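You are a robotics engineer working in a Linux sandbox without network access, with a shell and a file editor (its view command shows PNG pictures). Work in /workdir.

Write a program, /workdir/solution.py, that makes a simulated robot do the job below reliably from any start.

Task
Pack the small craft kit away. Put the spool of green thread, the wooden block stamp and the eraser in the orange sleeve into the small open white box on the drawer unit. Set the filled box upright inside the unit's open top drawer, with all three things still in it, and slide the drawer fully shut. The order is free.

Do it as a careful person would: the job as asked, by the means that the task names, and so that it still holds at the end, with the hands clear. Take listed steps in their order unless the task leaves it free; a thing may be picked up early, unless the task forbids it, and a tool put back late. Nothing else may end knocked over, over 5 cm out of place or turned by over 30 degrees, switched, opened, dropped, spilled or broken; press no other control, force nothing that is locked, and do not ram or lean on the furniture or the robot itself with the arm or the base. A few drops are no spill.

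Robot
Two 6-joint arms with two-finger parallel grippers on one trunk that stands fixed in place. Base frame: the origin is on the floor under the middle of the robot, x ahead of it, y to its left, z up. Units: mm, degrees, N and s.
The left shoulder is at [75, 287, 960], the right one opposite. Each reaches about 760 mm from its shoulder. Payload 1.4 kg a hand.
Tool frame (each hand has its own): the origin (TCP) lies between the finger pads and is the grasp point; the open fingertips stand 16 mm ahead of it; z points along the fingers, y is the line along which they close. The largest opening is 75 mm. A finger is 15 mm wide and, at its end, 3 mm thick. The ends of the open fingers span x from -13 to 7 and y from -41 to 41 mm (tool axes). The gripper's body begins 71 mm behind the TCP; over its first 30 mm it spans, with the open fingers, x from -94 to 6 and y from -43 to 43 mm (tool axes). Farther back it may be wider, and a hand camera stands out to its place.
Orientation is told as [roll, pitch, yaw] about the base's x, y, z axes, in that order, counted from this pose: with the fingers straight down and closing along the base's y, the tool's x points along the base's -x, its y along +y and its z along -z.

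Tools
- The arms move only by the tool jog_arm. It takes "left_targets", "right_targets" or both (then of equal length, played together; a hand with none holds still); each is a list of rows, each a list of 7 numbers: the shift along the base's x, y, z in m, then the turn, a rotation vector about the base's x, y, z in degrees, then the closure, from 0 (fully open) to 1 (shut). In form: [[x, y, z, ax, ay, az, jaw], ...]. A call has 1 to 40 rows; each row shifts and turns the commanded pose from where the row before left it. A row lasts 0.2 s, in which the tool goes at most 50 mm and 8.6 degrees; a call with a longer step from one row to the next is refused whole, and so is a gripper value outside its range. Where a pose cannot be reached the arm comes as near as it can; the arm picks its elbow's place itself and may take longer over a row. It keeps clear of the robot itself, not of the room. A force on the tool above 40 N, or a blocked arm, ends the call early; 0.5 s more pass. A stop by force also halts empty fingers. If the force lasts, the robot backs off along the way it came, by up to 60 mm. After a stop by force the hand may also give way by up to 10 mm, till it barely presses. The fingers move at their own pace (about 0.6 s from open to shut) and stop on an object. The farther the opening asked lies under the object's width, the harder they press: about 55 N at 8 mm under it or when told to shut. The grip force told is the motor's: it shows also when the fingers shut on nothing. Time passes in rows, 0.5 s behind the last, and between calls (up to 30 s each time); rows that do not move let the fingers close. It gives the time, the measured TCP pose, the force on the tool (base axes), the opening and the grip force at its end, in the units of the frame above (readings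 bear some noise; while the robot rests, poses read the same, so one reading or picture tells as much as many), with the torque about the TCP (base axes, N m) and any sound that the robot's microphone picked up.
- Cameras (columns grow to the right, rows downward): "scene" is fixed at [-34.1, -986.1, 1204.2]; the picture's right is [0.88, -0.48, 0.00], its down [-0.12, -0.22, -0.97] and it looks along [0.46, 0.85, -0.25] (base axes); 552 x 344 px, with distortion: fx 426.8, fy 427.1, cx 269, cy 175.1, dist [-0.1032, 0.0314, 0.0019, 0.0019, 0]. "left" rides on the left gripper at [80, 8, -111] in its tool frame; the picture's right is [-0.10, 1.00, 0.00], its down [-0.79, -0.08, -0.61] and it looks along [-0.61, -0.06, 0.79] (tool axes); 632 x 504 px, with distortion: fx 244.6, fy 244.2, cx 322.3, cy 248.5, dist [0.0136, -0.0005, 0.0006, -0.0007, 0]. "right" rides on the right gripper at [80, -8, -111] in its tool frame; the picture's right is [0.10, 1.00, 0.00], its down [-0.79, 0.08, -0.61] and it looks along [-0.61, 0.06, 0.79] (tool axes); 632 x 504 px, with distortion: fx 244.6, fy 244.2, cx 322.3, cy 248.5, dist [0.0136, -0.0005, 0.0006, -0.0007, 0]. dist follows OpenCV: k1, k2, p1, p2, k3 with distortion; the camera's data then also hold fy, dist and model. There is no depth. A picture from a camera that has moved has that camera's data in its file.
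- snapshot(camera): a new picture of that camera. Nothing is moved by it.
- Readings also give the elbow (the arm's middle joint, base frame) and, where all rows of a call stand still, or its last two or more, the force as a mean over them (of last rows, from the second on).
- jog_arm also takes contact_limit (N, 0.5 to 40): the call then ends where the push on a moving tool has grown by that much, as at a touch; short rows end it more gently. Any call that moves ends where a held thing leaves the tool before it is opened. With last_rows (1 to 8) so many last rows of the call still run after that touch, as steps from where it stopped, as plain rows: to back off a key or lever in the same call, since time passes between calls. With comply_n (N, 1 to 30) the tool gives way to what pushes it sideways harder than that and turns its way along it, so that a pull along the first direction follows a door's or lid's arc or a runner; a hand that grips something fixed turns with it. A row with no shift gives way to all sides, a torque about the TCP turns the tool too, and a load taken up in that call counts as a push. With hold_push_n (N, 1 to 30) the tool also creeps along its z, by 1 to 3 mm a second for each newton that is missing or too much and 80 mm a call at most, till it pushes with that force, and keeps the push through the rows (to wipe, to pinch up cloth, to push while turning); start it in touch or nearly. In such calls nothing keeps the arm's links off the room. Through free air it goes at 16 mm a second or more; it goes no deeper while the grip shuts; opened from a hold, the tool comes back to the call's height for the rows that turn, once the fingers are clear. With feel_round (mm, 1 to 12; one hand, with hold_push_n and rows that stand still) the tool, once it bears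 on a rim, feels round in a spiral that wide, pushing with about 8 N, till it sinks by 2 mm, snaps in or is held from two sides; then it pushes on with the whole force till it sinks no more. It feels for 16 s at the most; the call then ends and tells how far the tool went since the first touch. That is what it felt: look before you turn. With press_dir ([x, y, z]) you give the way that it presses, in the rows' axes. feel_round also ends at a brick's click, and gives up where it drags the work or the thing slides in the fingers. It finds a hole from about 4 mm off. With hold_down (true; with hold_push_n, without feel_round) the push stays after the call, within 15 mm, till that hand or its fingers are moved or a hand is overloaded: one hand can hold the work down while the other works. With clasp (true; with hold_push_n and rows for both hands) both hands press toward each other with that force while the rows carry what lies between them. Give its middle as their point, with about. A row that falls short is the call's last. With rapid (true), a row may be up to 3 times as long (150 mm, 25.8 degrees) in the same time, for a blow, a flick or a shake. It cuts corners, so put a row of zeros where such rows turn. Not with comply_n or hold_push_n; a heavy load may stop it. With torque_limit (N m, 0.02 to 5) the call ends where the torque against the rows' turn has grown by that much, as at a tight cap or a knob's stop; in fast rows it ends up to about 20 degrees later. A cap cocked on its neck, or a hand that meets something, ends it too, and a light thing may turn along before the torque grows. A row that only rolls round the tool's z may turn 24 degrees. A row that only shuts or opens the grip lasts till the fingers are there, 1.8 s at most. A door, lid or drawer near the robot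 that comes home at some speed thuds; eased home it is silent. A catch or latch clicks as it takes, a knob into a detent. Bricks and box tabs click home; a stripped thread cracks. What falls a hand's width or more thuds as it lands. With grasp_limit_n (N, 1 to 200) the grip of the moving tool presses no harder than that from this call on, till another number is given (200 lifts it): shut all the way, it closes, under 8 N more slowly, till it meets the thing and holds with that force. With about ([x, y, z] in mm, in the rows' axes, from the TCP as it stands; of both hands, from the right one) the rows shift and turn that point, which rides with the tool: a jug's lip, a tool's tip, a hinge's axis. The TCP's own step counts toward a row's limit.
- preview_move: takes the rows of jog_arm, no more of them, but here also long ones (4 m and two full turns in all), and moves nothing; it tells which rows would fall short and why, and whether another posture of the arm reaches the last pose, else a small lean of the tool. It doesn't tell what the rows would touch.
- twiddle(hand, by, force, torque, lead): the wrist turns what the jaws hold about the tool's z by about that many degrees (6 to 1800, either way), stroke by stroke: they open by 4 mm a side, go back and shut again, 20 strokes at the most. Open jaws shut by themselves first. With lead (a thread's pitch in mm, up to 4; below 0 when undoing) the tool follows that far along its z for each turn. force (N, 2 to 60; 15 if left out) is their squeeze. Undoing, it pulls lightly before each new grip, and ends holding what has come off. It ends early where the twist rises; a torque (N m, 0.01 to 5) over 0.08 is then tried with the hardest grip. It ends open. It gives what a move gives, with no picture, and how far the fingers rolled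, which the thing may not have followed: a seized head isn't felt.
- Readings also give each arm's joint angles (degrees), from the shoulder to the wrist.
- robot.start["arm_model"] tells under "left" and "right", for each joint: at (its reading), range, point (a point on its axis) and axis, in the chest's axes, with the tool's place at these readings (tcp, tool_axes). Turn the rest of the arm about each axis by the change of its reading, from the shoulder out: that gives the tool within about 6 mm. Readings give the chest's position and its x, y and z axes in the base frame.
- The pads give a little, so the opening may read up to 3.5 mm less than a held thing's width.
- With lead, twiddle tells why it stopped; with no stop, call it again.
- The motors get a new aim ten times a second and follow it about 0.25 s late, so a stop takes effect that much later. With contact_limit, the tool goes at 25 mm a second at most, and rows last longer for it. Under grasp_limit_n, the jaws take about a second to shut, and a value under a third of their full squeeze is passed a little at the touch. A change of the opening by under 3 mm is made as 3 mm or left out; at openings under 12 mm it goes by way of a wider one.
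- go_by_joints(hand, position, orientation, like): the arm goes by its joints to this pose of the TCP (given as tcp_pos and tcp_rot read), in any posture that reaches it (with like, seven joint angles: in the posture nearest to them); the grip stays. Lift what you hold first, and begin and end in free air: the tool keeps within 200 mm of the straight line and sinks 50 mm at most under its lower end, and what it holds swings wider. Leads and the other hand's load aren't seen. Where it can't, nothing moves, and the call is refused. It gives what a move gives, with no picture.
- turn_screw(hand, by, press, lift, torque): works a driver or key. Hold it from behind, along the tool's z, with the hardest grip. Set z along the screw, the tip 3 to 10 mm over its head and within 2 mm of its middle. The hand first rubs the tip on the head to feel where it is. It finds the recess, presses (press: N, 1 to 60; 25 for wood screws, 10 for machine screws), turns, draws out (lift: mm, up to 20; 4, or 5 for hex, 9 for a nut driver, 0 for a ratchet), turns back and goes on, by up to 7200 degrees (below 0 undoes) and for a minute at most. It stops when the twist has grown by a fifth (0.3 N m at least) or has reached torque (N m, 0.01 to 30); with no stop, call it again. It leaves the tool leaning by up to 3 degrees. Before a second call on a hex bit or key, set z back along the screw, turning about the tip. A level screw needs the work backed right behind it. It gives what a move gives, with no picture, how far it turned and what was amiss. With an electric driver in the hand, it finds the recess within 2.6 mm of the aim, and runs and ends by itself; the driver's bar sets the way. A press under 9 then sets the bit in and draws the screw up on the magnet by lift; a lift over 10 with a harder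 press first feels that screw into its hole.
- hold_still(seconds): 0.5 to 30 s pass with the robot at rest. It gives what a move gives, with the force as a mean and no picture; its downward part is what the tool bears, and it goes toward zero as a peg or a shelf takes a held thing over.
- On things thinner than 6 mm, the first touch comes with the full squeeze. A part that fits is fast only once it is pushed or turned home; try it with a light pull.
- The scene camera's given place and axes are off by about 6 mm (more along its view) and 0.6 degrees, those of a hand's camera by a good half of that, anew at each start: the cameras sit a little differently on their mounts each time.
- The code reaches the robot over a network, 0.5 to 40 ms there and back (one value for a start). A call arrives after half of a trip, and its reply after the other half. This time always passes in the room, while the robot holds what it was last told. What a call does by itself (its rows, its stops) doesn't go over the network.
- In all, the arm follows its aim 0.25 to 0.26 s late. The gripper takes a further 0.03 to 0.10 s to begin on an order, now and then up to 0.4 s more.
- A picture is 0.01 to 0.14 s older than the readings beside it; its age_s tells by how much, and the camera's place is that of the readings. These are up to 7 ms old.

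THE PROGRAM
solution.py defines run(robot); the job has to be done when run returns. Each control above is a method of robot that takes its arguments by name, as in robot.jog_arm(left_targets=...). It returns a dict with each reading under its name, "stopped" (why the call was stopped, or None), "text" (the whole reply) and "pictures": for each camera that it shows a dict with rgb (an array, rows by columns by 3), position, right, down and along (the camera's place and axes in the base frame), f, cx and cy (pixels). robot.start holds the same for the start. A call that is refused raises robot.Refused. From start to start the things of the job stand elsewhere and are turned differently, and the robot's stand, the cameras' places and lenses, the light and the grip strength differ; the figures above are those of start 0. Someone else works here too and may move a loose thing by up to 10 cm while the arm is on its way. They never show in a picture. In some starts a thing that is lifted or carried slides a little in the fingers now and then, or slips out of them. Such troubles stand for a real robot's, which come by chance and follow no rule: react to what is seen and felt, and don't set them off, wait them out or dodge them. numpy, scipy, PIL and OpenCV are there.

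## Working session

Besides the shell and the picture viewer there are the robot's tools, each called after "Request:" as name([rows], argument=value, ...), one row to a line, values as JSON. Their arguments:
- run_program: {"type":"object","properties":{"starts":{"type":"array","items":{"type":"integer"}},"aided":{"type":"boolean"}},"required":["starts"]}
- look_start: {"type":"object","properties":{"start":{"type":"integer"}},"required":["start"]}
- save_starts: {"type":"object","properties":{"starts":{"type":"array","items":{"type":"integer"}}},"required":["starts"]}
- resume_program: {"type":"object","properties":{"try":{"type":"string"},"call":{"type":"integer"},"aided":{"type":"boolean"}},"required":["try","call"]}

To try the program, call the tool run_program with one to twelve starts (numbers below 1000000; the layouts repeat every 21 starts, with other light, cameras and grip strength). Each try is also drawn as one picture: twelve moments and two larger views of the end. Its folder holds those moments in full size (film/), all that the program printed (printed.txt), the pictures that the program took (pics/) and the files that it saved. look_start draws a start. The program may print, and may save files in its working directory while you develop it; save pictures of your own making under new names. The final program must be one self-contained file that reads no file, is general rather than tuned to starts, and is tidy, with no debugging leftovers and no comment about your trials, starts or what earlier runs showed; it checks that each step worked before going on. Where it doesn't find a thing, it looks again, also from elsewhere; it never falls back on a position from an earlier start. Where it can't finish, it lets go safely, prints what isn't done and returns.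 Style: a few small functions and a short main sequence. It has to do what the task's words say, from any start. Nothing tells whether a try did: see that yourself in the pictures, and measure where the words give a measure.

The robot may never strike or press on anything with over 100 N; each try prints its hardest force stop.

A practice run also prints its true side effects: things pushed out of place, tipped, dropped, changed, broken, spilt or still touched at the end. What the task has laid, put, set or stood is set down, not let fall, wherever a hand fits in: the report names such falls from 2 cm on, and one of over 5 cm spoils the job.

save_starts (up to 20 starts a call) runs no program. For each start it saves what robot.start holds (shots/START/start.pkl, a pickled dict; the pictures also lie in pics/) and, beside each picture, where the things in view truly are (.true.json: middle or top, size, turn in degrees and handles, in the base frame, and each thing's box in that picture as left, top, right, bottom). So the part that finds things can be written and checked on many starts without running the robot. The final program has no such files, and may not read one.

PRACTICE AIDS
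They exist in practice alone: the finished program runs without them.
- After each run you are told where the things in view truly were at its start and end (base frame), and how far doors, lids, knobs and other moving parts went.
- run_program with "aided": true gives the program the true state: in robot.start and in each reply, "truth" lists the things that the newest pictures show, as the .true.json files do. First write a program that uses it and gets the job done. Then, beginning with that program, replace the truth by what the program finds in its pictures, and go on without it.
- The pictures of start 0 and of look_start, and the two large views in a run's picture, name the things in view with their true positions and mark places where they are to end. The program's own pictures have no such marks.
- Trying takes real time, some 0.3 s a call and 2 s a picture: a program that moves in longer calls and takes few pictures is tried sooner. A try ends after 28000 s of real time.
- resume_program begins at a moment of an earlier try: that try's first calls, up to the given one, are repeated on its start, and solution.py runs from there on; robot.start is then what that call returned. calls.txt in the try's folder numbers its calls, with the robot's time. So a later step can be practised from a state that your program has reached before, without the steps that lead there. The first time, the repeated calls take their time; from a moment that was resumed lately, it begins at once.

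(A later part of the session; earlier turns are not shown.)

```bash
cd /workdir; ls; wc -l parts/*; cat parts/p4_kit.py
```

```text
build.py
core.py
debug.py
dev.py
devfit.py
dl.py
dv.py
ed.py
exp1.py
exp_drag.py
inject.py
inject2.py
inject3.py
jd.py
kin.py
lg.sh
lib0.py
m.py
mc.py
parts
pics
policies.py
rp.py
runs
shots
sim_plan.py
sm.py
solution.py
start0
tools_mont.py
tools_sum.py
viz
  225 parts/p1_shapes.py
  194 parts/p2_vision.py
  276 parts/p3_arm.py
  263 parts/p4_kit.py
  297 parts/p5_plan.py
  315 parts/p6_task.py
 1570 total

# ---------------------------------------------------------------- what is where

def pick_best(score, poses, doubt, reaches, count):
    """Climb from the best few poses that lie apart, and return the best result."""
    value = np.concatenate([score(poses[k:k + 3000], reaches[0]) for k in range(0, len(poses), 3000)])
    found = []
    while len(found) < count and np.isfinite(value.max()):
        start = poses[value.argmax()]
        found.append(climb(score, start, doubt, reaches, 150))
        apart = np.linalg.norm(poses[:, :3, 3] - start[:3, 3], axis=1) / doubt[0]
        value[apart + np.linalg.norm(poses[:, :3, 0] - start[:3, 0], axis=1) * 57 / doubt[5] < 4] = -np.inf
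    return found[score(np.array(found), reaches[-1]).argmax()]


class Kit:
    """The unit, its drawer, the four things and the arms, kept up to date by pictures."""

    def __init__(self, robot):
        self.robot = robot
        self.unit, self.drawer = Body("unit", make_unit(), np.eye(4)), Body("drawer", make_drawer())
        flat, on_side = (0, 0, 0), (90, 0, 0)
        self.box = Body("box", make_box(), None, BLUISH, [flat])
        self.stamp = Body("stamp", make_stamp(), None, WOOD, [flat, on_side, (180, 0, 0), (0, 90, 0)])
        self.eraser = Body("eraser", make_eraser(), None, ORANGE, [flat, on_side])
        self.spool = Body("spool", make_spool(), None, GREEN, [flat, on_side])
        self.items = [self.stamp, self.eraser, self.spool]
        self.things = [self.box] + self.items
        self.arms, self.room, self.busy = [], [], None
        self.tried, self.fallen = [], []    # the grasps made so far, and what slipped from the fingers

    def find_unit(self):
        """Search a scene picture for the unit and its open drawer. Tells whether they were found."""
        picture = Picture(self.robot.snapshot(camera="scene")["pictures"]["scene"])
        unit, drawer = self.unit.shape, self.drawer.shape

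        def score(poses, reach, stride=1):
            total = 0
            for shape, at in (unit, poses), (drawer, poses @ self.drawer.pose):
                match, seen, _ = picture.edge_match(shape.edges[::stride], at, picture.told, [], reach)
                total = total + (match - .15 * seen).sum(1)
            return total

        self.drawer.pose = level(-240)
        x, y, yaw = grid(np.arange(330, 720, 14), np.arange(-500, 550, 14), np.arange(-60, 61, 5))
        poses = level(x, y, TOP_HEIGHT, yaw)
        rough = np.concatenate([score(poses[k:k + 3000], 3.5, 6) for k in range(0, len(poses), 3000)])
        likely = poses[np.argsort(-rough)[:400]]
        pose = pick_best(score, likely, (12, 12, 8, .4, .4, 3), (4, 3, 3, 2, 2, 1.5, 1.2, 1), 5)
        if score(pose[None], 1)[0] < 65:
            return False
        base = inverse(level(*pose[:2, 3], TOP_HEIGHT, bearing(pose[:3, 0])))
        self.arms = [Arm(self.robot, name, base) for name in ("left", "right")]
        self.room = [Body("robot", Shape(1, [(-200, -430, 0), (164, 430, 922)]), base),
                     Body("desk and wall", Shape(1, [(-300, -900, -780), (600, -215, -15)],
                                                 [(-300, -900, -780), (600, -275, 120)],
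                                                 [(-400, 400, -780), (600, 900, 900)]), np.eye(4))]
        eye = inverse(pose) @ picture.told
        self.drawer.pose = level(-self.find_opening(picture, eye, np.arange(150, 340, 2)))
        self.read_things(picture, eye, self.things)
        return True

    def find_opening(self, picture, eye, openings):
        screens = screens_of(self.drawer, [self.unit])
        match, seen, _ = picture.edge_match(self.drawer.shape.edges, level(-openings), eye, screens, 1.5)
        across = self.drawer.shape.edges[:, 3] == 0
        value = (match - .3 * seen)[:, across].sum(1) + 8 * (abs(openings + self.drawer.pose[0, 3]) < 10)
        return openings[value.argmax()]

    def placed(self, *without):
        return [b for b in [self.unit, self.drawer] + self.things if b.pose is not None and b not in without]

    def near_arm(self, body):
        place = np.zeros(2) if body.pose is None else body.pose[:2, 3]
        return min(self.arms, key=lambda arm: np.hypot(*(arm.foot[:2] - place)))

    def loose(self):
        return [item for item in self.items if item.pose is not None and item.inside is None]

    def missing(self):
        return [thing.name for thing in self.things if thing.pose is None]

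    def stowed(self):
        return self.box.bottom() < DRAWER_FLOOR + 10

    def with_contents(self, thing):
        return [thing] + (self.packed() if thing is self.box else [])

    def packed(self):
        return [item for item in self.items if item.inside is not None]

    def covered(self, item):
        """Whether an item lies in the box with another one on top of it."""
        offsets = [(other.inside - item.inside)[:3, 3] for other in self.packed() if item.inside is not None]
        return any(z > 12 and np.hypot(x, y) < 20 for x, y, z in offsets)

    def shift(self, thing, pose):
        """Believe a thing to be at a new pose, or None for unknown; what is in the box goes with it."""
        thing.pose, thing.inside = pose, None
        thing.facing = thing.facing if pose is None else pose[:3, 0]
        if thing is not self.box and pose is not None and self.box.pose is not None:
            inside = inverse(self.box.pose) @ pose
            if (abs(inside[:3, 3]) < (60, 45, 22)).all():
                inside[2, 3] = max(inside[2, 3], BOX_FLOOR - BOX_RIM / 2 + thing.height(inside) / 2)
                thing.inside = inside
        for item in self.packed():
            item.pose = None if self.box.pose is None else self.box.pose @ item.inside

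    def quality(self, picture, eye, thing, pose, screens):
        """How well edges and colours agree with a pose (0 to 1), and what share of it is in view."""
        match, seen, facing = picture.edge_match(thing.shape.edges, pose[None], eye, screens, 1.5)
        colour, shown, _ = picture.colour_match(thing.shape.spots, pose[None], eye, screens)
        edges, kinds = match.sum() / (seen.sum() + 3), thing.shape.spots[:, 6]
        parts = [colour[0, shown[0] & (kinds == kind)] for kind in (GREEN, ORANGE, WOOD)]
        colour = min([(part.sum() + 1) / (len(part) + 2) for part in parts if len(part) > 2], default=edges - .1)
        return edges, colour, seen.sum() / max(facing.sum(), 1)

    def search(self, picture, eye, thing, score):
        """Try the thing wherever its colour shows on the top, in the drawer or in the box."""
        floors = [(level(210), 212, 203), (self.drawer.pose @ level(200, 0, DRAWER_FLOOR), 172, 152)]
        if thing is not self.box and self.box.pose is not None:
            layers = [(self.box.pose @ level(z=z - 19.5), 56, 41) for z in (0, 12, 27)]
            floors = layers + floors if thing.inside is None else layers
        rays, poses = picture.rays(thing.colour) @ eye[:3, :3].T, []
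        for floor, length, width in floors:
            for rest in thing.rests:
                span = (floor[2, 3] + rest[2, 3] - eye[2, 3]) / rays[:, 2]
                points = moved(inverse(floor), (eye[:3, 3] + rays * span[:, None])[span > 0])
                points = points[(abs(points[:, :2]) < (length, width)).all(1)]
                if len(points) >= 3 and eye[2, 3] > floor[2, 3] + 2 * rest[2, 3] + 15:
                    count = min(40 * len(points), 1500 if rest is thing.rests[0] else 600)
                    x, y = (points[RNG.integers(len(points), size=count), :2] + RNG.normal(0, 4, (count, 2))).T
                    poses.append(floor @ level(x, y, 0, RNG.uniform(0, 360, count)) @ rest)
        if poses:
            spread = thing.size.max() / 9
            pose = pick_best(score, np.concatenate(poses), (spread, spread, 0, 0, 0, 15), (4, 3, 2, 2, 1.5, 1.5), 3)
            for floor, length, width in floors:
                if (abs((inverse(floor) @ pose)[:3, 3]) < (length, width, 30)).all():
                    return self.fit(thing, score, pose)

    def fit(self, thing, score, pose):
        """The best pose near this one. The eraser's sleeve looks the same end for end, so both are tried."""
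        starts = [pose] + [pose @ level(-23, yaw=180)] * (thing is self.eraser and thing.inside is None)
        poses = np.array([climb(score, start, (4, 4, 0, 0, 0, 4), (4, 3, 2, 1.5, 1.5), 120) for start in starts])
        return poses[(score(poses, 1.5) - 4 * np.arange(len(poses))).argmax()]

    def read_thing(self, picture, eye, thing):
        """Check a thing where it is believed to be; unless it clearly is there, look for it."""
        screens = screens_of(thing, self.placed(*self.with_contents(thing)))
        pose, (edges, colour, share), thing.seen = thing.pose, (0, 0, 1), 0

        def score(poses, reach):
            usual = poses[:, 2, 2] > .9
            return picture.score(thing.shape, poses, eye, screens, reach) * np.where(usual, 1, .85)

        if pose is not None:
            _, first_colour, first_share = self.quality(picture, eye, thing, pose, screens)
            behind_wall = thing.inside is not None and eye[2, 3] < self.box.bottom() + BOX_RIM + 25
            if first_share < .25 or behind_wall or self.covered(thing):
                return
            pose = self.fit(thing, score, pose)
            edges, colour, share = self.quality(picture, eye, thing, pose, screens)
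            in_shade = thing.inside is not None and edges > .65 and share > .5
            thing.seen = share * (min(edges, colour) > .42 and edges + colour > 1.05 and share > .25 or in_shade)
        if (min(edges, colour) < .6 or thing.doubt == ROUGH) and (share > .5 or not thing.seen):
            other = self.search(picture, eye, thing, score)
            if other is not None and (pose is None or np.diff(score(np.array([pose, other]), 1.5))[0] > 4):
                new_edges, new_colour, new_share = self.quality(picture, eye, thing, other, screens)
                if min(new_edges, new_colour) > .52 and new_share > (.65 if thing is self.box else .45):
                    pose, thing.seen, thing.doubt = other, new_share, ROUGH
        if thing.seen:
            if thing is not self.eraser and pose[:3, 0] @ thing.facing < 0:
                pose = nudged(pose, (0, 0, 0, 0, 0, 180))
            self.shift(thing, pose)
        elif thing.pose is not None and first_share > .5 and max(first_colour, colour) < .3:
            if eye[2, 3] > thing.bottom() + thing.height() and (thing.inside is None or edges < .45):
                self.shift(thing, None)

    def read_things(self, picture, eye, things):
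        x, y = grid(np.arange(10, 420, 15), np.arange(-175, 176, 15))
        white = np.r_[np.c_[x, y, 0 * x], moved(self.drawer.pose, np.c_[x / 2 + 30, y * .8, 0 * x + DRAWER_FLOOR])]
        for blocks, pose in screens_of(self.room[0], self.placed()):
            white = white[~hidden(moved(inverse(pose), white)[None], (inverse(pose) @ eye)[None, :3, 3], blocks)[0]]
        picture.balance(moved(inverse(eye), white))
        for thing in things:
            self.read_thing(picture, eye, thing)

    def locate_hand(self, picture, arm, bodies):
        """The tool's pose at which the edges of the resting bodies fall on those of the picture."""
        tool, edges = arm.pose, []
        for body in bodies:
            seen = picture.view(body.shape.edges, body.pose[None], tool @ arm.mount, screens_of(body, bodies))[3]
            part = body.shape.edges[seen[0]][::1 if body.colour is None else 2]
            ways = (part[:, 3:12].reshape(-1, 3) @ body.pose[:3, :3].T).reshape(-1, 9)
            edges.append(np.c_[moved(body.pose, part[:, :3]), ways, part[:, 12]])

        def score(tools, reach, chance=.3):
            match, seen, _ = picture.edge_match(np.concatenate(edges), inverse(tools @ arm.mount), np.eye(4), [], reach)
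            return (match - chance * seen).sum(1)

        doubt = arm.doubt()
        tries = [climb(score, tool, doubt, (6, 5, 4, 3, 2, 2, 1.5, 1.5), 300) for _ in range(2)]
        if arm.sighted_at is None or score(np.array(tries), 1.5, .5).max() < 0:
            wide = [climb(score, tool, WIDE_DOUBT, (12, 10, 8, 6, 5, 4, 3, 3, 2, 2, 1.5, 1.5), 300) for _ in range(4)]
            if score(np.array(wide), 1.5).max() > score(np.array(tries), 1.5).max() + 10:
                tries, doubt = wide, WIDE_DOUBT
        return tries[score(np.array(tries), 1.5).argmax()], doubt

    def read_grip(self, picture, arm):
        """Find how the load lies in the fingers, and mask it out."""
        thing = arm.load
        screens = screens_of(thing, []) + [(body.shape.blocks, inverse(arm.pose) @ body.pose)
                                           for body in self.placed(*self.with_contents(thing))]
        from_pads = level(*-PINCH) @ arm.grip

        def score(pads, reach):
            outside = (abs(moved(inverse(pads @ from_pads), PINCH[None])[:, 0]) - thing.size / 2).max(1)
            return picture.score(thing.shape, pads @ from_pads, arm.mount, screens, reach) - 30 * ramp(outside, 4, 14)

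        held = climb(score, level(*PINCH), (1.3, 1.3, 1.3, 1.5, 1, 1.5), (4, 3, 2, 2, 1.5, 1.2), 200)
        slides = nudged(level(*PINCH), RNG.normal(0, (11, 0, 11, 0, 35, 0), (3000, 6)))
        slid = pick_best(score, slides, (3, 2, 3, 2.5, 5, 2.5), (5, 4, 3, 2, 2, 1.5, 1.5, 1.2), 5)
        scores = score(np.array([held, slid]), 1.5)
        grip = (slid if scores[1] > 1.3 * scores[0] + 8 else held) @ from_pads
        edges, colour, share = self.quality(picture, arm.mount, thing, grip, screens)
        thing.seen = min(edges, colour) > .4 and share > .2
        if thing.seen:
            arm.grip = grip
        mask = np.zeros(picture.free.shape, np.uint8)
        picture.cover(mask, moved(inverse(arm.mount) @ arm.grip, thing.shape.edges[:, :3]))
        picture.free &= cv2.dilate(mask, np.ones((5, 5))) == 0

    def look(self, arm):
        """Take a picture with this hand, and put its pose and all that is in view right."""
        picture, carried = arm.snapshot(), []
        if arm.load is not None:
            carried = self.with_contents(arm.load)
            picture.balance(np.zeros((0, 3)))
            self.read_grip(picture, arm)
        priors = {body: body.pose for body in self.placed(*carried)}
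        insides = {item: item.inside for item in self.packed()}
        tool, doubt = self.locate_hand(picture, arm, [b for b in priors if b.colour is None or b.doubt < ROUGH])
        if carried:
            self.shift(arm.load, tool @ arm.grip)
        resting = [thing for thing in self.things if thing not in carried]
        self.read_things(picture, tool @ arm.mount, resting)
        if self.box.seen:
            priors.update({item: self.box.pose @ insides[item] for item in self.packed() if item in insides})
        seen = [thing for thing in resting if thing.seen]
        bodies = [self.unit, self.drawer] + seen
        expected = [priors[t] if t.doubt < ROUGH and t in priors else t.pose for t in seen]
        tool, _, self.drawer.pose, *poses = refine(
            picture, arm.mount, bodies, [tool] + [body.pose for body in bodies],
            [arm.pose, self.unit.pose, self.drawer.pose] + expected,
            [doubt, np.zeros(6), np.eye(6)[0]] + [t.doubt * np.array([1, 1, 0, 0, 0, 1]) for t in seen])
        arm.correct(tool)
        for thing, pose in zip(seen, poses):
            self.shift(thing, pose)
            if (thing.seen > .6 and thing in priors) or thing.doubt < ROUGH:
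                thing.doubt = 2.5
        if carried:
            self.shift(arm.load, arm.pose @ arm.grip)
        return picture
```

```bash
cd /workdir; cat parts/p1_shapes.py parts/p2_vision.py
```

```text
"""Pack the craft kit: fill the box, set it in the drawer and shut the drawer.

Lengths are in mm, angles in degrees, poses are 4 x 4 matrices. Unless said otherwise they
are in the frame of the drawer unit: origin in the middle of the top's front edge, x into
the unit, z up. The arm's readings are too rough to grasp by, so each picture of a hand's
camera is matched with the edges of the unit and of the things, which tells where the hand is.
"""
from collections import namedtuple

import cv2
import numpy as np
from scipy.ndimage import map_coordinates
from scipy.optimize import least_squares
from scipy.spatial.transform import Rotation

RNG = np.random.default_rng(0)
UP = (0, 0, 1)
GREEN, ORANGE, WOOD, BLUISH, PALE = range(5)
TOP_HEIGHT = 780                     # of the unit's top above the floor of the room
DRAWER_FLOOR, BOX_FLOOR, BOX_RIM = -131, 3, 45
ROUGH = 8                            # the doubt of a thing's pose until a hand's camera has seen it well


class Trouble(Exception):
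    """A step did not work."""


# ---------------------------------------------------------------- poses and shapes

def rigid(turn, shift):
    """Poses from rotation matrices and shifts, which are broadcast against each other."""
    turn, shift = np.asarray(turn, float), np.asarray(shift, float)
    out = np.zeros(np.broadcast_shapes(turn.shape[:-2], shift.shape[:-1]) + (4, 4))
    out[..., :3, :3], out[..., :3, 3], out[..., 3, 3] = turn, shift, 1
    return out


def turned(vector):
    vector = np.asarray(vector, float)
    turn = Rotation.from_rotvec(vector.reshape(-1, 3), degrees=True)
    return turn.as_matrix().reshape(vector.shape + (3,))


def level(x=0, y=0, z=0, yaw=0):
    x, y, z, yaw = np.broadcast_arrays(x, y, z, yaw)
    return rigid(turned(yaw[..., None] * np.array(UP)), np.stack([x, y, z], -1))


def nudged(pose, step):
    """The pose shifted by step[:3] and turned about its own origin by step[3:]."""
    step = np.asarray(step, float)
    return rigid(turned(step[..., 3:]) @ pose[..., :3, :3], pose[..., :3, 3] + step[..., :3])


def turn_about(pivot, vector):
    return rigid(turned(vector), pivot) @ level(*-pivot)


def squared(pose, pivot):
    """The pose without its lean: the axis that is nearest to upright is made so."""
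    up = np.argmax(abs(pose[2, :3]))
    lean = np.cross(pose[:3, up] * np.sign(pose[2, up]), UP)
    return turn_about(pivot, np.degrees(lean) / np.sinc(np.arcsin(np.linalg.norm(lean)) / np.pi)) @ pose


def inverse(pose):
    back = np.swapaxes(pose[..., :3, :3], -1, -2)
    return rigid(back, -(back @ pose[..., :3, 3:])[..., 0])


def moved(pose, points):
    return points @ np.swapaxes(pose[..., :3, :3], -1, -2) + pose[..., None, :3, 3]


def bearing(way):
    return np.degrees(np.arctan2(way[..., 1], way[..., 0]))


def wrapped(angle):
    return (angle + 180) % 360 - 180


def step_between(a, b):
    turn = Rotation.from_matrix(b[:3, :3] @ a[:3, :3].T).as_rotvec(degrees=True)
    return np.r_[b[:3, 3] - a[:3, 3], turn]


def grid(*axes):
    return [a.ravel() for a in np.meshgrid(*axes, indexing="ij")]


def rounded(length, width, radius=0, centre=0):
    """The corners of a rectangle's outline, anticlockwise."""
    corners = []
    for k, (sx, sy) in enumerate([(1, 1), (-1, 1), (-1, -1), (1, -1)]):
        for a in np.radians(90 * k + np.array([11, 34, 56, 79] if radius else [0])):
            corners.append([centre + sx * (length / 2 - radius) + radius * np.cos(a),
                            sy * (width / 2 - radius) + radius * np.sin(a)])
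    return np.array(corners)


class Shape:
    """A rigid body's edges, coloured spots and solid blocks, in its own frame."""

    def __init__(self, step, *blocks):
        self.step, self.blocks = step, np.array(blocks, float).reshape(-1, 2, 3)
        self.edges = np.zeros((0, 13))      # point, direction, two face normals, smooth
        self.spots = np.zeros((0, 7))       # point, normal, colour

    def along(self, a, b):
        count = max(1, round(np.linalg.norm(np.subtract(b, a)) / self.step))
        return np.linspace(a, b, 2 * count + 1)[1::2]

    def line(self, a, b, face=UP, other=None, smooth=False):
        way = np.subtract(b, a) / np.linalg.norm(np.subtract(b, a))
        other = face if other is None else other
        self.edges = np.r_[self.edges, [[*p, *way, *face, *other, smooth] for p in self.along(a, b)]]

    def paint(self, points, face, colour):
        self.spots = np.r_[self.spots, [[*p, *face, colour] for p in points]]

    def prism(self, outline, low, high, colour, ends=(1, 1)):
        """Upright walls round an outline; ends tells whether the lower and upper face are bare."""
        sides = np.roll(outline, -1, 0) - outline
        faces = np.cross(np.c_[sides, 0 * sides[:, 0]], UP) / np.hypot(*sides.T)[:, None]
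        for k, (a, b) in enumerate(zip(outline, outline + sides)):
            self.line([*a, low], [*b, low], faces[k], (0, 0, -ends[0]))
            self.line([*a, high], [*b, high], faces[k], (0, 0, ends[1]))
            self.line([*a, low], [*a, high], faces[k], faces[k - 1], faces[k] @ faces[k - 1] > .7)
            for z in self.along([low], [high])[::2, 0]:
                self.paint(self.along([*a, z], [*b, z])[::2], faces[k], colour)

    def lid(self, outline, z, colour, up=1):
        points = [[*(outline.mean(0) * (1 - k) + c * k), z] for k in (.4, .8)
                  for c in (outline + np.roll(outline, 1, 0)) / 2]
        self.paint(points + [[*(outline.mean(0) * .2 + c * .8), z] for c in outline[::2]], (0, 0, up), colour)


def make_unit():
    unit = Shape(12, [(0, -200, -780), (420, 200, 0)])
    for s in (1, -1):
        unit.line((0, 200.5 * s, 0), (420, 200.5 * s, 0), UP, (0, s, 0))
        unit.line((0, 181.5 * s, 0), (420, 181.5 * s, 0))
        unit.line((0, 200 * s, 0), (0, 200 * s, -120), (-1, 0, 0), (0, s, 0))
    unit.line((-.5, -200, 0), (-.5, 200, 0), UP, (-1, 0, 0))
    unit.line((420, -200, 0), (420, 200, 0))
    unit.line((0, -182, -19), (0, 182, -19), (-1, 0, 0))
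    return unit


def make_drawer():
    """The drawer as it stands when shut: front, handle, walls and floor."""
    drawer = Shape(12, [(0, -180, -140), (19, 180, -22)], [(-45, -70, -90), (0, 70, -72)],
                   [(0, 160, -140), (380, 166, -50)], [(0, -166, -140), (380, -160, -50)],
                   [(0, -166, -140), (380, 166, DRAWER_FLOOR)])
    for s in (1, -1):
        drawer.line((19, 161.5 * s, -50), (330, 161.5 * s, -50))
        drawer.line((19, 161 * s, -130), (330, 161 * s, -130), (0, -s, 0))
        drawer.line((0, 178 * s, -22), (0, 178 * s, -130), (-1, 0, 0), (0, s, 0))
    for x in (0, 15.5):
        drawer.line((x, -178, -22), (x, 178, -22))
    drawer.line((19, -160, -130), (19, 160, -130), (1, 0, 0))
    return drawer


def make_box():
    box = Shape(7, [(62, -50, -22.5), (65, 50, 22.5)], [(-65, -50, -22.5), (-62, 50, 22.5)],
                [(-65, 47, -22.5), (65, 50, 22.5)], [(-65, -50, -22.5), (65, -47, 22.5)],
                [(-65, -50, -22.5), (65, 50, -19.5)])
    box.prism(rounded(128, 98.5, 10), -22.5, 22.5, BLUISH)
    outside = box.edges
    box.prism(rounded(124, 94, 8)[::-1], -19.5, 22.5, BLUISH)
    box.edges = outside
    box.lid(rounded(124, 94, 30), -19.5, BLUISH)
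    return box


def make_eraser():
    eraser = Shape(4, [(-31, -11, -6), (31, 11, 6)])
    for outline, colour in (rounded(38, 22.4, 0, -11.5), ORANGE), (rounded(23, 22, 0, 19), PALE):
        eraser.prism(outline, -6, 5.7, colour)
        eraser.lid(outline, 5.7, colour)
        eraser.lid(outline, -6, colour, -1)
    eraser.spots = eraser.spots[abs(eraser.spots[:, 3]) < .5]
    eraser.edges = eraser.edges[(abs(eraser.edges[:, 0] - 7.5) > .1) | (eraser.edges[:, 6] > -.5)]
    return eraser


def make_stamp():
    stamp = Shape(4, [(-27, -16, -13.5), (27, 16, 13.5)])
    stamp.prism(rounded(53.5, 31.5), -11, 13.5, WOOD)
    stamp.lid(rounded(54, 32), 13.5, WOOD)
    return stamp


def make_spool():
    spool = Shape(4, [(-14, -14, -21.5), (14, 14, 21.5)])
    spool.prism(rounded(26, 26, 13), -14, 14, GREEN, (0, 0))
    spool.edges = spool.edges[spool.edges[:, 5] != 0]
    for s in (1, -1):
        spool.prism(rounded(28, 28, 14), 19.8 * s - 1.4, 19.8 * s + 1.4, WOOD, (s < 0, s > 0))
    spool.spots = spool.spots[spool.spots[:, 6] == GREEN]
    for s in (1, -1):
        spool.lid(rounded(28, 28, 14)[::3], 21.5 * s, WOOD, s)
    return spool


class Body:
    """A shape and where it is believed to be. A loose one has a colour and ways to rest."""

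    def __init__(self, name, shape, pose=None, colour=None, rests=()):
        self.name, self.shape, self.pose, self.colour = name, shape, pose, colour
        self.size = np.ptp(shape.blocks.reshape(-1, 3), axis=0) if len(shape.blocks) else None
        self.rests = [rigid(turned(r), (0, 0, abs(turned(r)[2]) @ self.size / 2)) for r in rests]
        self.doubt = ROUGH                  # how far the pose may be off
        self.inside = None                  # an item's pose in the box's frame, once it is in there
        self.seen = 0                       # what share of it the last picture showed there
        self.facing = np.zeros(3)           # its x axis when last known, which tells its like ends apart

    def height(self, pose=None):
        return abs((self.pose if pose is None else pose)[..., 2, :3]) @ self.size

    def bottom(self):
        return self.pose[2, 3] - self.height() / 2


# ---------------------------------------------------------------- seeing

TONES = np.float32([[1 / 3, 1 / 3, 1 / 3], [.5, 0, -.5], [-.25, .5, -.25]]).T     # light, warm, green
COMMON = np.array([.5, .5, .5, .5, 1])       # for each colour, the match that tells nothing
TELLING = np.array([1, 1, 1, .3, .6])        # and how much it counts against an edge


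def ramp(value, low, high):
    return np.clip((value - low) / (high - low), 0, 1)


def hidden(points, eye, blocks):
    """Whether blocks stand between points (poses, n, 3) and the eye (poses, 3)."""
    points = np.ascontiguousarray(np.moveaxis(points, -1, 0), np.float32)
    way = 1 / (np.float32(eye.T[..., None]) - points + np.float32(1.3e-3))
    out = np.zeros(way.shape[1:], bool)
    for low, high in np.float32(blocks[..., None, None]):
        a, b = (low + 1 - points) * way, (high - 1 - points) * way
        enter, leave = np.minimum(a, b).max(0), np.maximum(a, b).min(0)
        out |= (enter < leave) & (leave > 0) & (enter < 1)
    return out


class Picture:
    """A picture's thin edges by direction and its colour classes, to match shapes with."""

    def __init__(self, data):
        self.data = data
        self.told = rigid(np.array([data["right"], data["down"], data["along"]]).T, data["position"])
        rgb = cv2.GaussianBlur(np.asarray(data["rgb"], np.float32), (0, 0), .7)
        self.tones = np.log(rgb + 10) @ TONES
        self.free = np.ones(rgb.shape[:2], bool)
        self.find_edges(1.7 * np.log(rgb + 100) @ TONES)
        self.balance(np.zeros((0, 3)))

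    def find_edges(self, tones):
        dx, dy = (cv2.Sobel(tones, -1, k, 1 - k, scale=1 / 8) for k in (1, 0))
        ky, kx = np.mgrid[-6:7, -6:7]
        ways = [(np.float32(np.cos(a)), np.float32(np.sin(a))) for a in np.arange(12) * np.pi / 12]
        slopes = []
        for c, s in ways:
            kernel = np.exp(-2 * (kx * c + ky * s) ** 2 - .1 * (ky * c - kx * s) ** 2)
            slope = cv2.filter2D(dx * c + dy * s, -1, kernel / kernel.sum())
            slopes.append(np.sqrt(np.einsum("ijk,ijk->ij", slope, slope)))
        self.slopes = np.array(slopes)
        floor, best = 2.2 * np.median(self.slopes[:, ::4, ::4]) + .001, self.slopes.max(0)
        y, x = np.indices(best.shape, np.float32)
        edges = []
        for (c, s), slope in zip(ways, slopes):
            a, b, far_a, far_b = (cv2.remap(slope, x + t * c, y + t * s, 1) for t in (1, -1, 2.5, -2.5))
            edges.append((slope >= np.maximum(a, b)) & (slope > .9 * best)
                         & (slope > 1.25 * np.minimum(far_a, far_b) + floor))
        self.to_edge = np.array([cv2.distanceTransform(np.uint8(~e), cv2.DIST_L2, 5) for e in edges])

    def balance(self, white):
        """Classify the colours, taking the points white (camera frame) to be neutral."""
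        x, y, seen = self.cells(white)
        sample = self.tones[y[seen], x[seen]] if seen.sum() > 40 else self.tones[self.tones[..., 0] > 4.4]
        neutral = np.median(sample, 0) if len(sample) else np.array([5, 0, 0])
        light, warm, green = np.moveaxis(self.tones - np.float32(neutral), -1, 0)
        self.colours = np.array([
            ramp(green - warm / 4, .035, .065) * ramp(warm, -.12, -.06),
            ramp(warm - 4 * green, .22, .3),
            ramp(warm - green, .025, .055) * ramp(warm - 4 * green, .29, .22),
            ramp(warm - green, -.006, -.02) * ramp(green, .05, .03) * ramp(light, -1.7, -1.4),
            ramp(abs(warm), .15, .08) * ramp(light, -1.6, -1.2)])

    def pixels(self, points):
        data = self.data
        k1, k2, p1, p2 = data["dist"][:4]
        depth = np.maximum(points[..., 2], 1)
        x, y = points[..., 0] / depth, points[..., 1] / depth
        r2 = np.minimum(x * x + y * y, 4)
        gain = 1 + k1 * r2 + k2 * r2 * r2 + 2 * p1 * y + 2 * p2 * x
        return data["f"] * (x * gain + p2 * r2) + data["cx"], data["fy"] * (y * gain + p1 * r2) + data["cy"]

    def rays(self, colour):
        """The lines of sight to the pixels of a colour, in the camera's frame."""
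        y, x = np.nonzero((self.colours[colour] > .6) & self.free)
        keep = RNG.permutation(len(x))[:20000]
        data = self.data
        flat = np.c_[(x[keep] - data["cx"]) / data["f"], (y[keep] - data["cy"]) / data["fy"]]
        return np.c_[flat / (1 + data["dist"][0] * (flat ** 2).sum(1))[:, None], np.ones(len(flat))]

    def cover(self, mask, points):
        corners = np.transpose(self.pixels(points[points[:, 2] > 10])).clip(-2000, 2000)
        if len(corners):
            cv2.fillConvexPoly(mask, cv2.convexHull(np.int32(corners + .5)), 1)

    def cells(self, points):
        rows, columns = self.free.shape
        x, y = self.pixels(points)
        seen = (points[..., 2] > 15) & (x > 2) & (x < columns - 3) & (y > 2) & (y < rows - 3)
        x, y = (np.where(seen, v + .5, 0).astype(int) for v in (x, y))
        return x, y, seen & self.free[y, x]

    def view(self, marks, poses, eye, screens):
        """Where a shape's edges or spots lie in the picture at these poses, and whether they show."""
        relative = inverse(eye) @ poses
        points = moved(relative, marks[:, :3])
        x, y, seen = self.cells(points)
        own_eye = inverse(relative)[:, :3, 3]
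        faces, least = [marks[:, 6:9], marks[:, 9:12]], 0
        if marks.shape[1] == 7:
            faces, least = [marks[:, 3:6]], .25 * np.linalg.norm(own_eye, axis=1)[:, None]
        facing = sum(own_eye @ f.T > (marks[:, :3] * f).sum(1) + least for f in faces)
        facing = (facing == 1) | ((facing == 2) & (marks[:, -1] == 0))
        seen &= facing
        for blocks, pose in screens:
            frame = np.eye(4)[None] if pose is None else inverse(pose) @ poses
            seen &= ~hidden(moved(frame, marks[:, :3]), moved(frame, own_eye[:, None])[:, 0], blocks)
        return points, x, y, seen, facing

    @staticmethod
    def normals(edges, points, turn):
        """The edges' normals in the picture, as angles and as twelfths, and how fully they show."""
        way = edges[:, 3:6] @ np.swapaxes(turn, -1, -2)
        flat = way[..., :2] * points[..., 2:] - points[..., :2] * way[..., 2:]
        angle = np.arctan2(flat[..., 0], -flat[..., 1])
        broadside = np.hypot(flat[..., 0], flat[..., 1]) / np.maximum(points[..., 2], 1)
        return angle, np.rint(angle * 12 / np.pi).astype(int) % 12, np.minimum(1.6 * broadside, 1)

    def edge_match(self, edges, poses, eye, screens, reach):
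        points, x, y, seen, facing = self.view(edges, poses, eye, screens)
        _, way, weight = self.normals(edges, points, (inverse(eye) @ poses)[:, :3, :3])
        return np.exp(-.5 * (self.to_edge[way, y, x] / reach) ** 2) * seen * weight, seen * weight, facing * weight

    def colour_match(self, spots, poses, eye, screens):
        _, x, y, seen, facing = self.view(spots, poses, eye, screens)
        return self.colours[spots[:, 6].astype(int), y, x] * seen, seen, facing

    def score(self, shape, poses, eye, screens, reach):
        match, seen, _ = self.edge_match(shape.edges, poses, eye, screens, reach)
        colour, shown, _ = self.colour_match(shape.spots, poses, eye, screens)
        kinds = shape.spots[:, 6].astype(int)
        return (match - .3 * seen).sum(1) + (colour - COMMON[kinds] * shown) @ TELLING[kinds]

    def pairs(self, edges, pose, eye, screens, reach):
        """Edge points that have an edge of the picture near them, with that edge's line."""
        points, _, _, seen, _ = self.view(edges, pose[None], eye, screens)
        edges, points = edges[seen[0]], points[seen]
        angle, way, _ = self.normals(edges, points, (inverse(eye) @ pose)[:3, :3])
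        (x, y), c, s = self.pixels(points), np.cos(angle), np.sin(angle)
        steps = np.arange(-reach, reach + .01, .25)[:, None]
        where = [way + 0 * steps, y + steps * s, x + steps * c]
        on_edge = map_coordinates(self.to_edge, where, order=1, cval=9) < 1.2
        slope = map_coordinates(self.slopes, where, order=1) * on_edge * np.exp(-(steps / 6) ** 2)
        weight = slope ** 2 * (abs(steps - steps[slope.argmax(0), 0]) <= 1)
        offset = (weight * steps).sum(0) / (weight.sum(0) + 1e-12)
        return np.c_[edges[:, :3], c, s, x * c + y * s + offset][slope.max(0, initial=0) > 0]


def climb(score, pose, doubt, reaches, count=250):
    """The best scoring pose near this one, by drawing ever nearer round the best of each round."""
    mean, spread = np.zeros(6), np.eye(6)
    for reach in reaches:
        steps = RNG.multivariate_normal(mean, spread, count)
        value = score(nudged(pose, steps * doubt), reach) - (steps ** 2 * (np.array(doubt) > 0)).sum(1)
        best = steps[np.argsort(-value)[:count // 12]]
        mean, spread = best.mean(0), 1.6 * np.cov(best.T) + 4e-4 * np.eye(6)
    return nudged(pose, mean * doubt)


def screens_of(body, bodies):
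    """What may hide parts of a body: its own blocks, if it is hollow, and the other bodies."""
    own = [(body.shape.blocks, None)] if len(body.shape.blocks) > 1 else []
    return own + [(b.shape.blocks, b.pose) for b in bodies if b is not body]


def refine(picture, mount, bodies, poses, priors, doubts):
    """Fit the poses of the tool and of the bodies together to the edges, each held by its prior."""
    doubts = np.array(doubts, float)
    free = doubts > 0
    steps = np.array([step_between(prior, pose) for prior, pose in zip(priors, poses)]) / np.where(free, doubts, 1)

    def posed(values):
        steps[free] = values
        return nudged(np.array(priors), steps * doubts)

    def misfit(values):
        tool, *places = posed(values)
        out = [values]
        for place, pair in zip(inverse(tool @ mount) @ places, pairs):
            x, y = picture.pixels(moved(place, pair[:, :3]))
            out.append(np.arctan(x * pair[:, 3] + y * pair[:, 4] - pair[:, 5]) * .6)
        return np.concatenate(out)

    screens = [screens_of(body, bodies) for body in bodies]
    for reach in (3, 2, 2):
        pairs = [picture.pairs(body.shape.edges, pose, poses[0] @ mount, screen, reach)
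                 for body, pose, screen in zip(bodies, poses[1:], screens)]
        poses = posed(least_squares(misfit, steps[free], max_nfev=8).x)
    return poses
```

```bash
cd /workdir; cat parts/p3_arm.py
```

```text
# ---------------------------------------------------------------- the arms

SAFE_HEIGHT = 62                     # all that travels stays this far above the unit's top
PINCH = np.array([-2, 0, 6])         # the middle of the pads, in the tool's frame
LENS = np.array([80, 0, -111])       # and about where the camera is
EMPTY = 1.2                          # fingers that shut farther than this hold nothing
SAG, SLIDE = 10, 30                  # how far a soft arm may sink once it moves, and a load in the fingers
WIDE_DOUBT = np.repeat([11, 3.3], 3)  # of a hand's pose by the readings alone
UPPER_ARM, FOREARM = 264, 252.2
FROM_WRIST = (44, 0, 166.3)          # to the TCP, in the tool's frame
LONGEST = 510                        # from shoulder to wrist, just short of a straight arm
JOINT_MIDDLE, JOINT_RANGE = np.array([(0, 0, 0, 13.8, 0, 0), (150, 115, 150, 86, 70, 114)])
PLAY = np.array([.17, .7, .25, .33, .33, .22])       # how far friction keeps each joint behind its aim
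FINGER = np.array([(16, -5, 5, 3), (0, -19, 7, 5.5), (-14, -36, 7, 8.5), (-30, -56, 7, 15),
                   (-41, -94, 7, 20), (-55, -94, 7, 24), (-72, -94, 7, 23)])   # z, front, rear, thickness
OUTLINE = [[(5, -41.2, 16.5), (7, -42.3, -4.1), (7, -52.2, -32.1), (7, -60.8, -52)],
           [(5, 40.5, 16.2), (7, 44.9, -14.5), (7, 57.7, -44.8), (7, 60.4, -52.8), (7, 60.6, -69.7)],
           [(-2, -37.8, 16), (-19, -38.3, 0), (-56, -42.8, -30.3)],
           [(-2, 37.7, 16), (-19, 37.9, 0), (-52, 41.2, -27.4)],
           [(7, -16, -75.6), (7, 1, -75.6)], [(7, 7, -65.5), (7, 24, -65.5)],
           [(7, -59.9, -65.3), (7, -37.9, -80.1)],
           [(7, 59.5, -72.9), (7, 42.9, -85.3)]]       # of the open left hand, as its camera sees it


def hand(heading, tilt, place=(0, 0, 0), roll=0):
    """A tool pose whose fingers lean by tilt from straight down toward the heading."""
    lean = turned(np.multiply.outer(tilt, (0, -1, 0)))
    turn = (level(yaw=heading)[..., :3, :3] @ lean @ level(yaw=roll)[..., :3, :3]) * (-1, 1, -1)
    return rigid(turn, place)


def finger_points(gap, side):
    z, front, rear, thick = FINGER.T
    edges = [np.c_[x, side * (gap / 2 + t), z] for x in (front, rear) for t in (0 * thick, thick)]
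    return np.concatenate([np.linspace(a, b, int(np.linalg.norm(b - a) / 10) + 1, endpoint=False)
                           for edge in edges for a, b in zip(edge, edge[1:])])


def hand_balls(gap, side):
    """Balls (x, y, z, radius) that cover the hand, its camera and the wrist."""
    fingers = np.r_[finger_points(gap, 1), finger_points(gap, -1)]
    body = [(x, y, -76, 8) for x in (-90, -44, 3) for y in (-43, -15, 15, 43)]
    camera = [(x, 8 * side + y, z, 5) for x, z in [(72, -117), (88, -105), (84, -133), (100, -121)]
              for y in (-13, 0, 13)] + [(x, 0, -115, 12) for x in (10, 30, 50)]
    wrist = [(-44, 0, -110, 36), (-44, 0, -166, 55), (-44, 0, -240, 55)]
    return np.r_[np.c_[fingers, 0 * fingers[:, 0]], body, camera, wrist]


class Arm:
    """One arm. Its poses are true ones: the readings put right by what the last picture showed."""

    def __init__(self, robot, name, base):
        self.robot, self.name, self.base = robot, name, base
        self.side = 1 if name == "left" else -1
        self.shoulder = np.array([60., 300 * self.side, 960])
        self.foot = moved(base, self.shoulder[None])[0]
        self.error_turn, self.error_shift, self.sighted_at = np.eye(3), np.zeros(3), None
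        self.jaw, self.mount, self.lead, self.trail = 0., None, np.zeros(6), []
        self.load, self.grip, self.taken_at, self.clicked = None, None, None, False
        self.take(robot.start)

    def take(self, reply):
        turn = Rotation.from_euler("xyz", reply[self.name + "_tcp_rot"], degrees=True).as_matrix()
        self.reading = rigid(turn * (-1, 1, -1), reply[self.name + "_tcp_pos"])
        self.gap = reply[self.name + "_finger_gap"]

    def wrist(self, reading):
        return reading[..., :3, 3] - reading[..., :3, :3] @ FROM_WRIST - self.shoulder

    def error(self, reading):
        swing = level(yaw=bearing(self.wrist(reading)))[..., :3, :3]
        return swing @ self.error_turn @ np.swapaxes(swing, -1, -2)

    @property
    def pose(self):
        turn = self.error(self.reading) @ self.reading[:3, :3]
        return self.base @ rigid(turn, self.reading[:3, 3] + self.error_shift)

    def correct(self, pose):
        pose = inverse(self.base) @ pose
        swing = level(yaw=bearing(self.wrist(self.reading)))[:3, :3]
        self.error_turn = swing.T @ pose[:3, :3] @ self.reading[:3, :3].T @ swing
        self.error_shift, self.sighted_at = pose[:3, 3] - self.reading[:3, 3], self.reading

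    def doubt(self):
        """How far the pose may be off, which grows with the way gone since the last picture."""
        if self.sighted_at is None:
            return WIDE_DOUBT
        step = step_between(self.sighted_at, self.reading)
        way = min(np.linalg.norm(step[:3]) / 400 + np.linalg.norm(step[3:]) / 90, 1)
        return np.repeat([1.7 + 3.3 * way, .4 + way], 3)

    def reading_for(self, pose):
        pose = inverse(self.base) @ pose
        turn = np.swapaxes(self.error(pose), -1, -2) @ pose[..., :3, :3]
        return rigid(turn, pose[..., :3, 3] - self.error_shift)

    def joints(self, reading):
        """The six joint angles at these readings, and the distance from shoulder to wrist."""
        wrist = self.wrist(reading)
        local = level(yaw=-bearing(wrist))[..., :3, :3] @ reading[..., :3, :3]
        pitch = np.arctan2(local[..., 0, 2], local[..., 2, 2]) % (2 * np.pi)
        out = np.hypot(wrist[..., 0], wrist[..., 1]) - 20 - 74 * np.sin(pitch)
        up = wrist[..., 2] - 74 * np.cos(pitch)
        length = np.hypot(out, up)
        bend = np.arccos(np.clip((length ** 2 - UPPER_ARM ** 2 - FOREARM ** 2) / (2 * UPPER_ARM * FOREARM), -1, 1))
        lift = np.arctan2(out, up) - np.arctan2(FOREARM * np.sin(bend), UPPER_ARM + FOREARM * np.cos(bend))
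        roll = np.arctan2(local[..., 1, 0], local[..., 1, 1])
        angles = [lift, bend, pitch - lift - bend, -np.arcsin(local[..., 1, 2].clip(-1, 1)), roll]
        return np.stack([bearing(wrist), *np.degrees(angles)], -1), length

    def reading_at(self, angles):
        pitches = np.cumsum(angles[1:4])
        swing = turned((0, 0, angles[0]))
        turn = swing @ turned((0, pitches[2], 0)) @ turned((angles[4], 0, 0)) @ turned((0, 0, angles[5]))
        out, up = np.sin(np.radians([pitches, pitches + 90])) @ (UPPER_ARM, FOREARM, 74)
        return rigid(turn, self.shoulder + swing @ (20 + out, 0, up) + turn @ FROM_WRIST)

    def slack(self, pose):
        """How far within the arm's reach the poses are, roughly in mm."""
        angles, length = self.joints(self.reading_for(pose))
        return np.minimum(LONGEST - length, 3 * (JOINT_RANGE - abs(angles - JOINT_MIDDLE)).min(-1))

    def within_reach(self, pose):
        """The reading for a pose, drawn in toward the shoulder if it is too far out."""
        reading = self.reading_for(pose)
        for _ in range(3):
            out = self.wrist(reading) * (1, 1, 0)
            reading[:3, 3] -= out / np.linalg.norm(out) * max(self.joints(reading)[1] - LONGEST - 2, 0)
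        return reading

    def balls(self, gap=None):
        balls = hand_balls(self.gap if gap is None else gap, self.side)
        return balls if self.load is None else np.r_[balls, thing_balls(self.load, self.grip)]

    def load_set_down(self):
        """The pose that the load would take on a level floor, where it swivels between the pads."""
        return squared(self.pose @ self.grip, moved(self.pose, PINCH[None])[0])

    def raised(self, pose, balls=None):
        balls = self.balls() if balls is None else balls
        lowest = (pose[..., 2, :3] @ balls[:, :3].T - balls[:, 3]).min(-1) + pose[..., 2, 3]
        return level(z=np.maximum(SAFE_HEIGHT + SLIDE * (self.load is not None) - lowest, 0)) @ pose

    def jog(self, rows, **options):
        """Play rows of shifts and turns. Tells why it stopped, if it did."""
        self.trail += list(rows)
        for first in range(0, len(rows), 40):
            part = [[*map(float, row[:3] / 1000), *map(float, row[3:]), self.jaw] for row in rows[first:first + 40]]
            reply = self.robot.jog_arm(**{self.name + "_targets": part}, **options)
            self.take(reply)
            self.clicked |= "click" in reply["text"]
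            if reply["stopped"]:
                return reply["stopped"]

    def follow(self, poses, pace=26, **options):
        """Move through poses that lie close together, with each joint's aim led by its play in the way it turns."""
        way = np.array([self.reading] + [self.within_reach(pose) for pose in poses])
        angles = self.joints(way)[0]
        aims = [self.reading_at(angles[0] + self.lead)]
        for start, turn, step in zip(angles, np.diff(angles, axis=0), map(step_between, way, way[1:])):
            count = int(max(np.linalg.norm(step[:3]), 5 * np.linalg.norm(step[3:]), 6 * abs(turn).max()) / pace) + 1
            for k in range(1, count + 1):
                self.lead = np.clip(self.lead + 10 * turn / count, -PLAY, PLAY)
                aims.append(self.reading_at(start + turn * k / count + self.lead))
        return self.jog([step_between(a, b) for a, b in zip(aims, aims[1:])], **options)

    def go(self, poses, pace=26):
        stopped = self.follow(poses, pace if self.load is None else min(pace, 22))
        if stopped:
            raise Trouble(f"the {self.name} arm stopped: {stopped}")

    def settle(self, pose, close=2, tries=3):
        """The soft joints miss their aim, so ask again for what is missing."""
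        for _ in range(tries):
            step = step_between(self.reading, self.within_reach(pose))
            if np.linalg.norm(step * (1, 1, .6, 1, 1, 1)) > close:
                self.go([pose], 12)

    def upright_way(self, pose):
        rise = pose[2, 3] - self.pose[2, 3]
        return [level(z=-rise * k) @ pose for k in np.linspace(1, 0, int(abs(rise) / 20) + 2)[1:]]

    def lower(self, pose, spare=8):
        """Go straight down to a pose, or to a touch within spare of it; from an earlier touch, go back."""
        self.trail, lead = [], self.lead
        for most_by_friction in (np.inf, 20, 10):
            if 3 < self.pose[2, 3] - pose[2, 3] < most_by_friction:
                self.go(self.upright_way(pose), 9)
        if self.pose[2, 3] - pose[2, 3] > spare:
            self.jog(-np.array(self.trail[::-1]))
            self.lead = lead
            raise Trouble(f"something is in the {self.name} hand's way")

    def touch_down(self, pose, spare):
        """Lower a load, then take back what was asked for in vain, lest the hand spring as it lets go."""
        start = self.reading
        self.lower(pose, spare)
        strain = sum(self.trail) - step_between(start, self.reading)
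        if strain[2] < -15:
            self.jog(np.tile(-strain / 4, (3, 1)))

    def rise(self):
        top = self.raised(self.pose)
        for _ in range(3):
            if top[2, 3] > self.pose[2, 3] + 12:
                self.go(self.upright_way(level(z=SAG) @ top), 20)

    def travel(self, pose, close=4):
        """Go above a pose at a safe height. The hand swings round by way of pointing outward."""
        self.rise()
        ends, headings = [self.pose, self.raised(pose)], []
        for end in ends:
            outward = bearing(end[:3, 3] - self.foot)
            headings.append(wrapped(bearing(end[:3, 2] - end[:3, 0]) - outward))
            headings[-1] += wrapped(outward - bearing(self.base[:3, 0]))
        first, last = (rigid(level(yaw=-h)[:3, :3] @ e[:3, :3], e[:3, 3]) for e, h in zip(ends, headings))
        step, swing = step_between(first, last), headings[1] - headings[0]
        count = int(max(np.linalg.norm(step[:3]) / 20, (np.linalg.norm(step[3:]) + abs(swing)) / 4)) + 1
        way = [self.raised(nudged(nudged(first, step * k), (0, 0, 0, 0, 0, headings[0] + swing * k)))
               for k in np.linspace(0, 1, count + 1)[1:]]
        self.go([level(z=SAG) @ between for between in way[:-1]] + way[-1:])
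        self.settle(ends[1], close, 2)

    def park(self):
        x, y, _ = self.reading[:3, 3]
        if x > 420 or y * self.side < 240:
            self.travel(self.base @ hand(0, 0, (290, 280 * self.side, 1016)), 30)

    def open(self, gap):
        jaw = float(1 - min(gap, 75) / 75)
        if jaw != self.jaw:
            self.jaw = jaw
            self.jog(np.zeros((3, 6)))

    def rest(self):
        self.take(self.robot.hold_still(seconds=.5))

    def snapshot(self):
        """A picture taken at rest, with the hand masked out. The first one tells how the camera sits."""
        self.rest()
        picture = Picture(self.robot.snapshot(camera=self.name)["pictures"][self.name])
        if self.mount is None:
            self.mount = self.find_mount(picture)
        mask = np.zeros(picture.free.shape, np.uint8)
        palm = np.array(grid((-94, 7), (-47, 47), (-66, -95))).T
        fingers = [finger_points(self.gap, s) for s in (1, -1)]
        for part in [palm] + [f[keep] for f in fingers for keep in (f[:, 2] >= -14, f[:, 2] <= -14)]:
            picture.cover(mask, moved(inverse(self.mount), part))
        picture.free = cv2.dilate(mask, np.ones((7, 7))) == 0
        return picture

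    def find_mount(self, picture):
        outline = Body("hand", Shape(2.5), np.eye(4))
        for line in OUTLINE:
            line = np.array(line) * (1, self.side, 1)
            for a, b in zip(line, line[1:]):
                outline.shape.line(a, b, (1, 0, 0))

        def score(mounts, reach):
            return picture.edge_match(outline.shape.edges, inverse(mounts), np.eye(4), [], reach)[0].sum(1)

        doubt = np.array([4, 2.5, 4, .3, .3, .3])
        told = inverse(self.reading) @ picture.told
        tries = np.array([climb(score, told, doubt, (9, 7, 5, 4, 3, 2, 2, 1.5, 1.5)) for _ in range(3)])
        poses = [tries[score(tries, 1.2).argmax()], outline.pose]
        return refine(picture, np.eye(4), [outline], poses, poses, [doubt / 2, 0 * doubt])[0]


def thing_balls(thing, pose):
    x, y, z = thing.size / 2
    underside = np.array(grid(np.arange(12 - x, x - 8, 18), np.arange(12 - y, y - 8, 18), [-z])).T
    points = moved(pose, np.r_[thing.shape.edges[::3, :3], underside])
    return np.c_[points, 0 * points[:, 0]]
```

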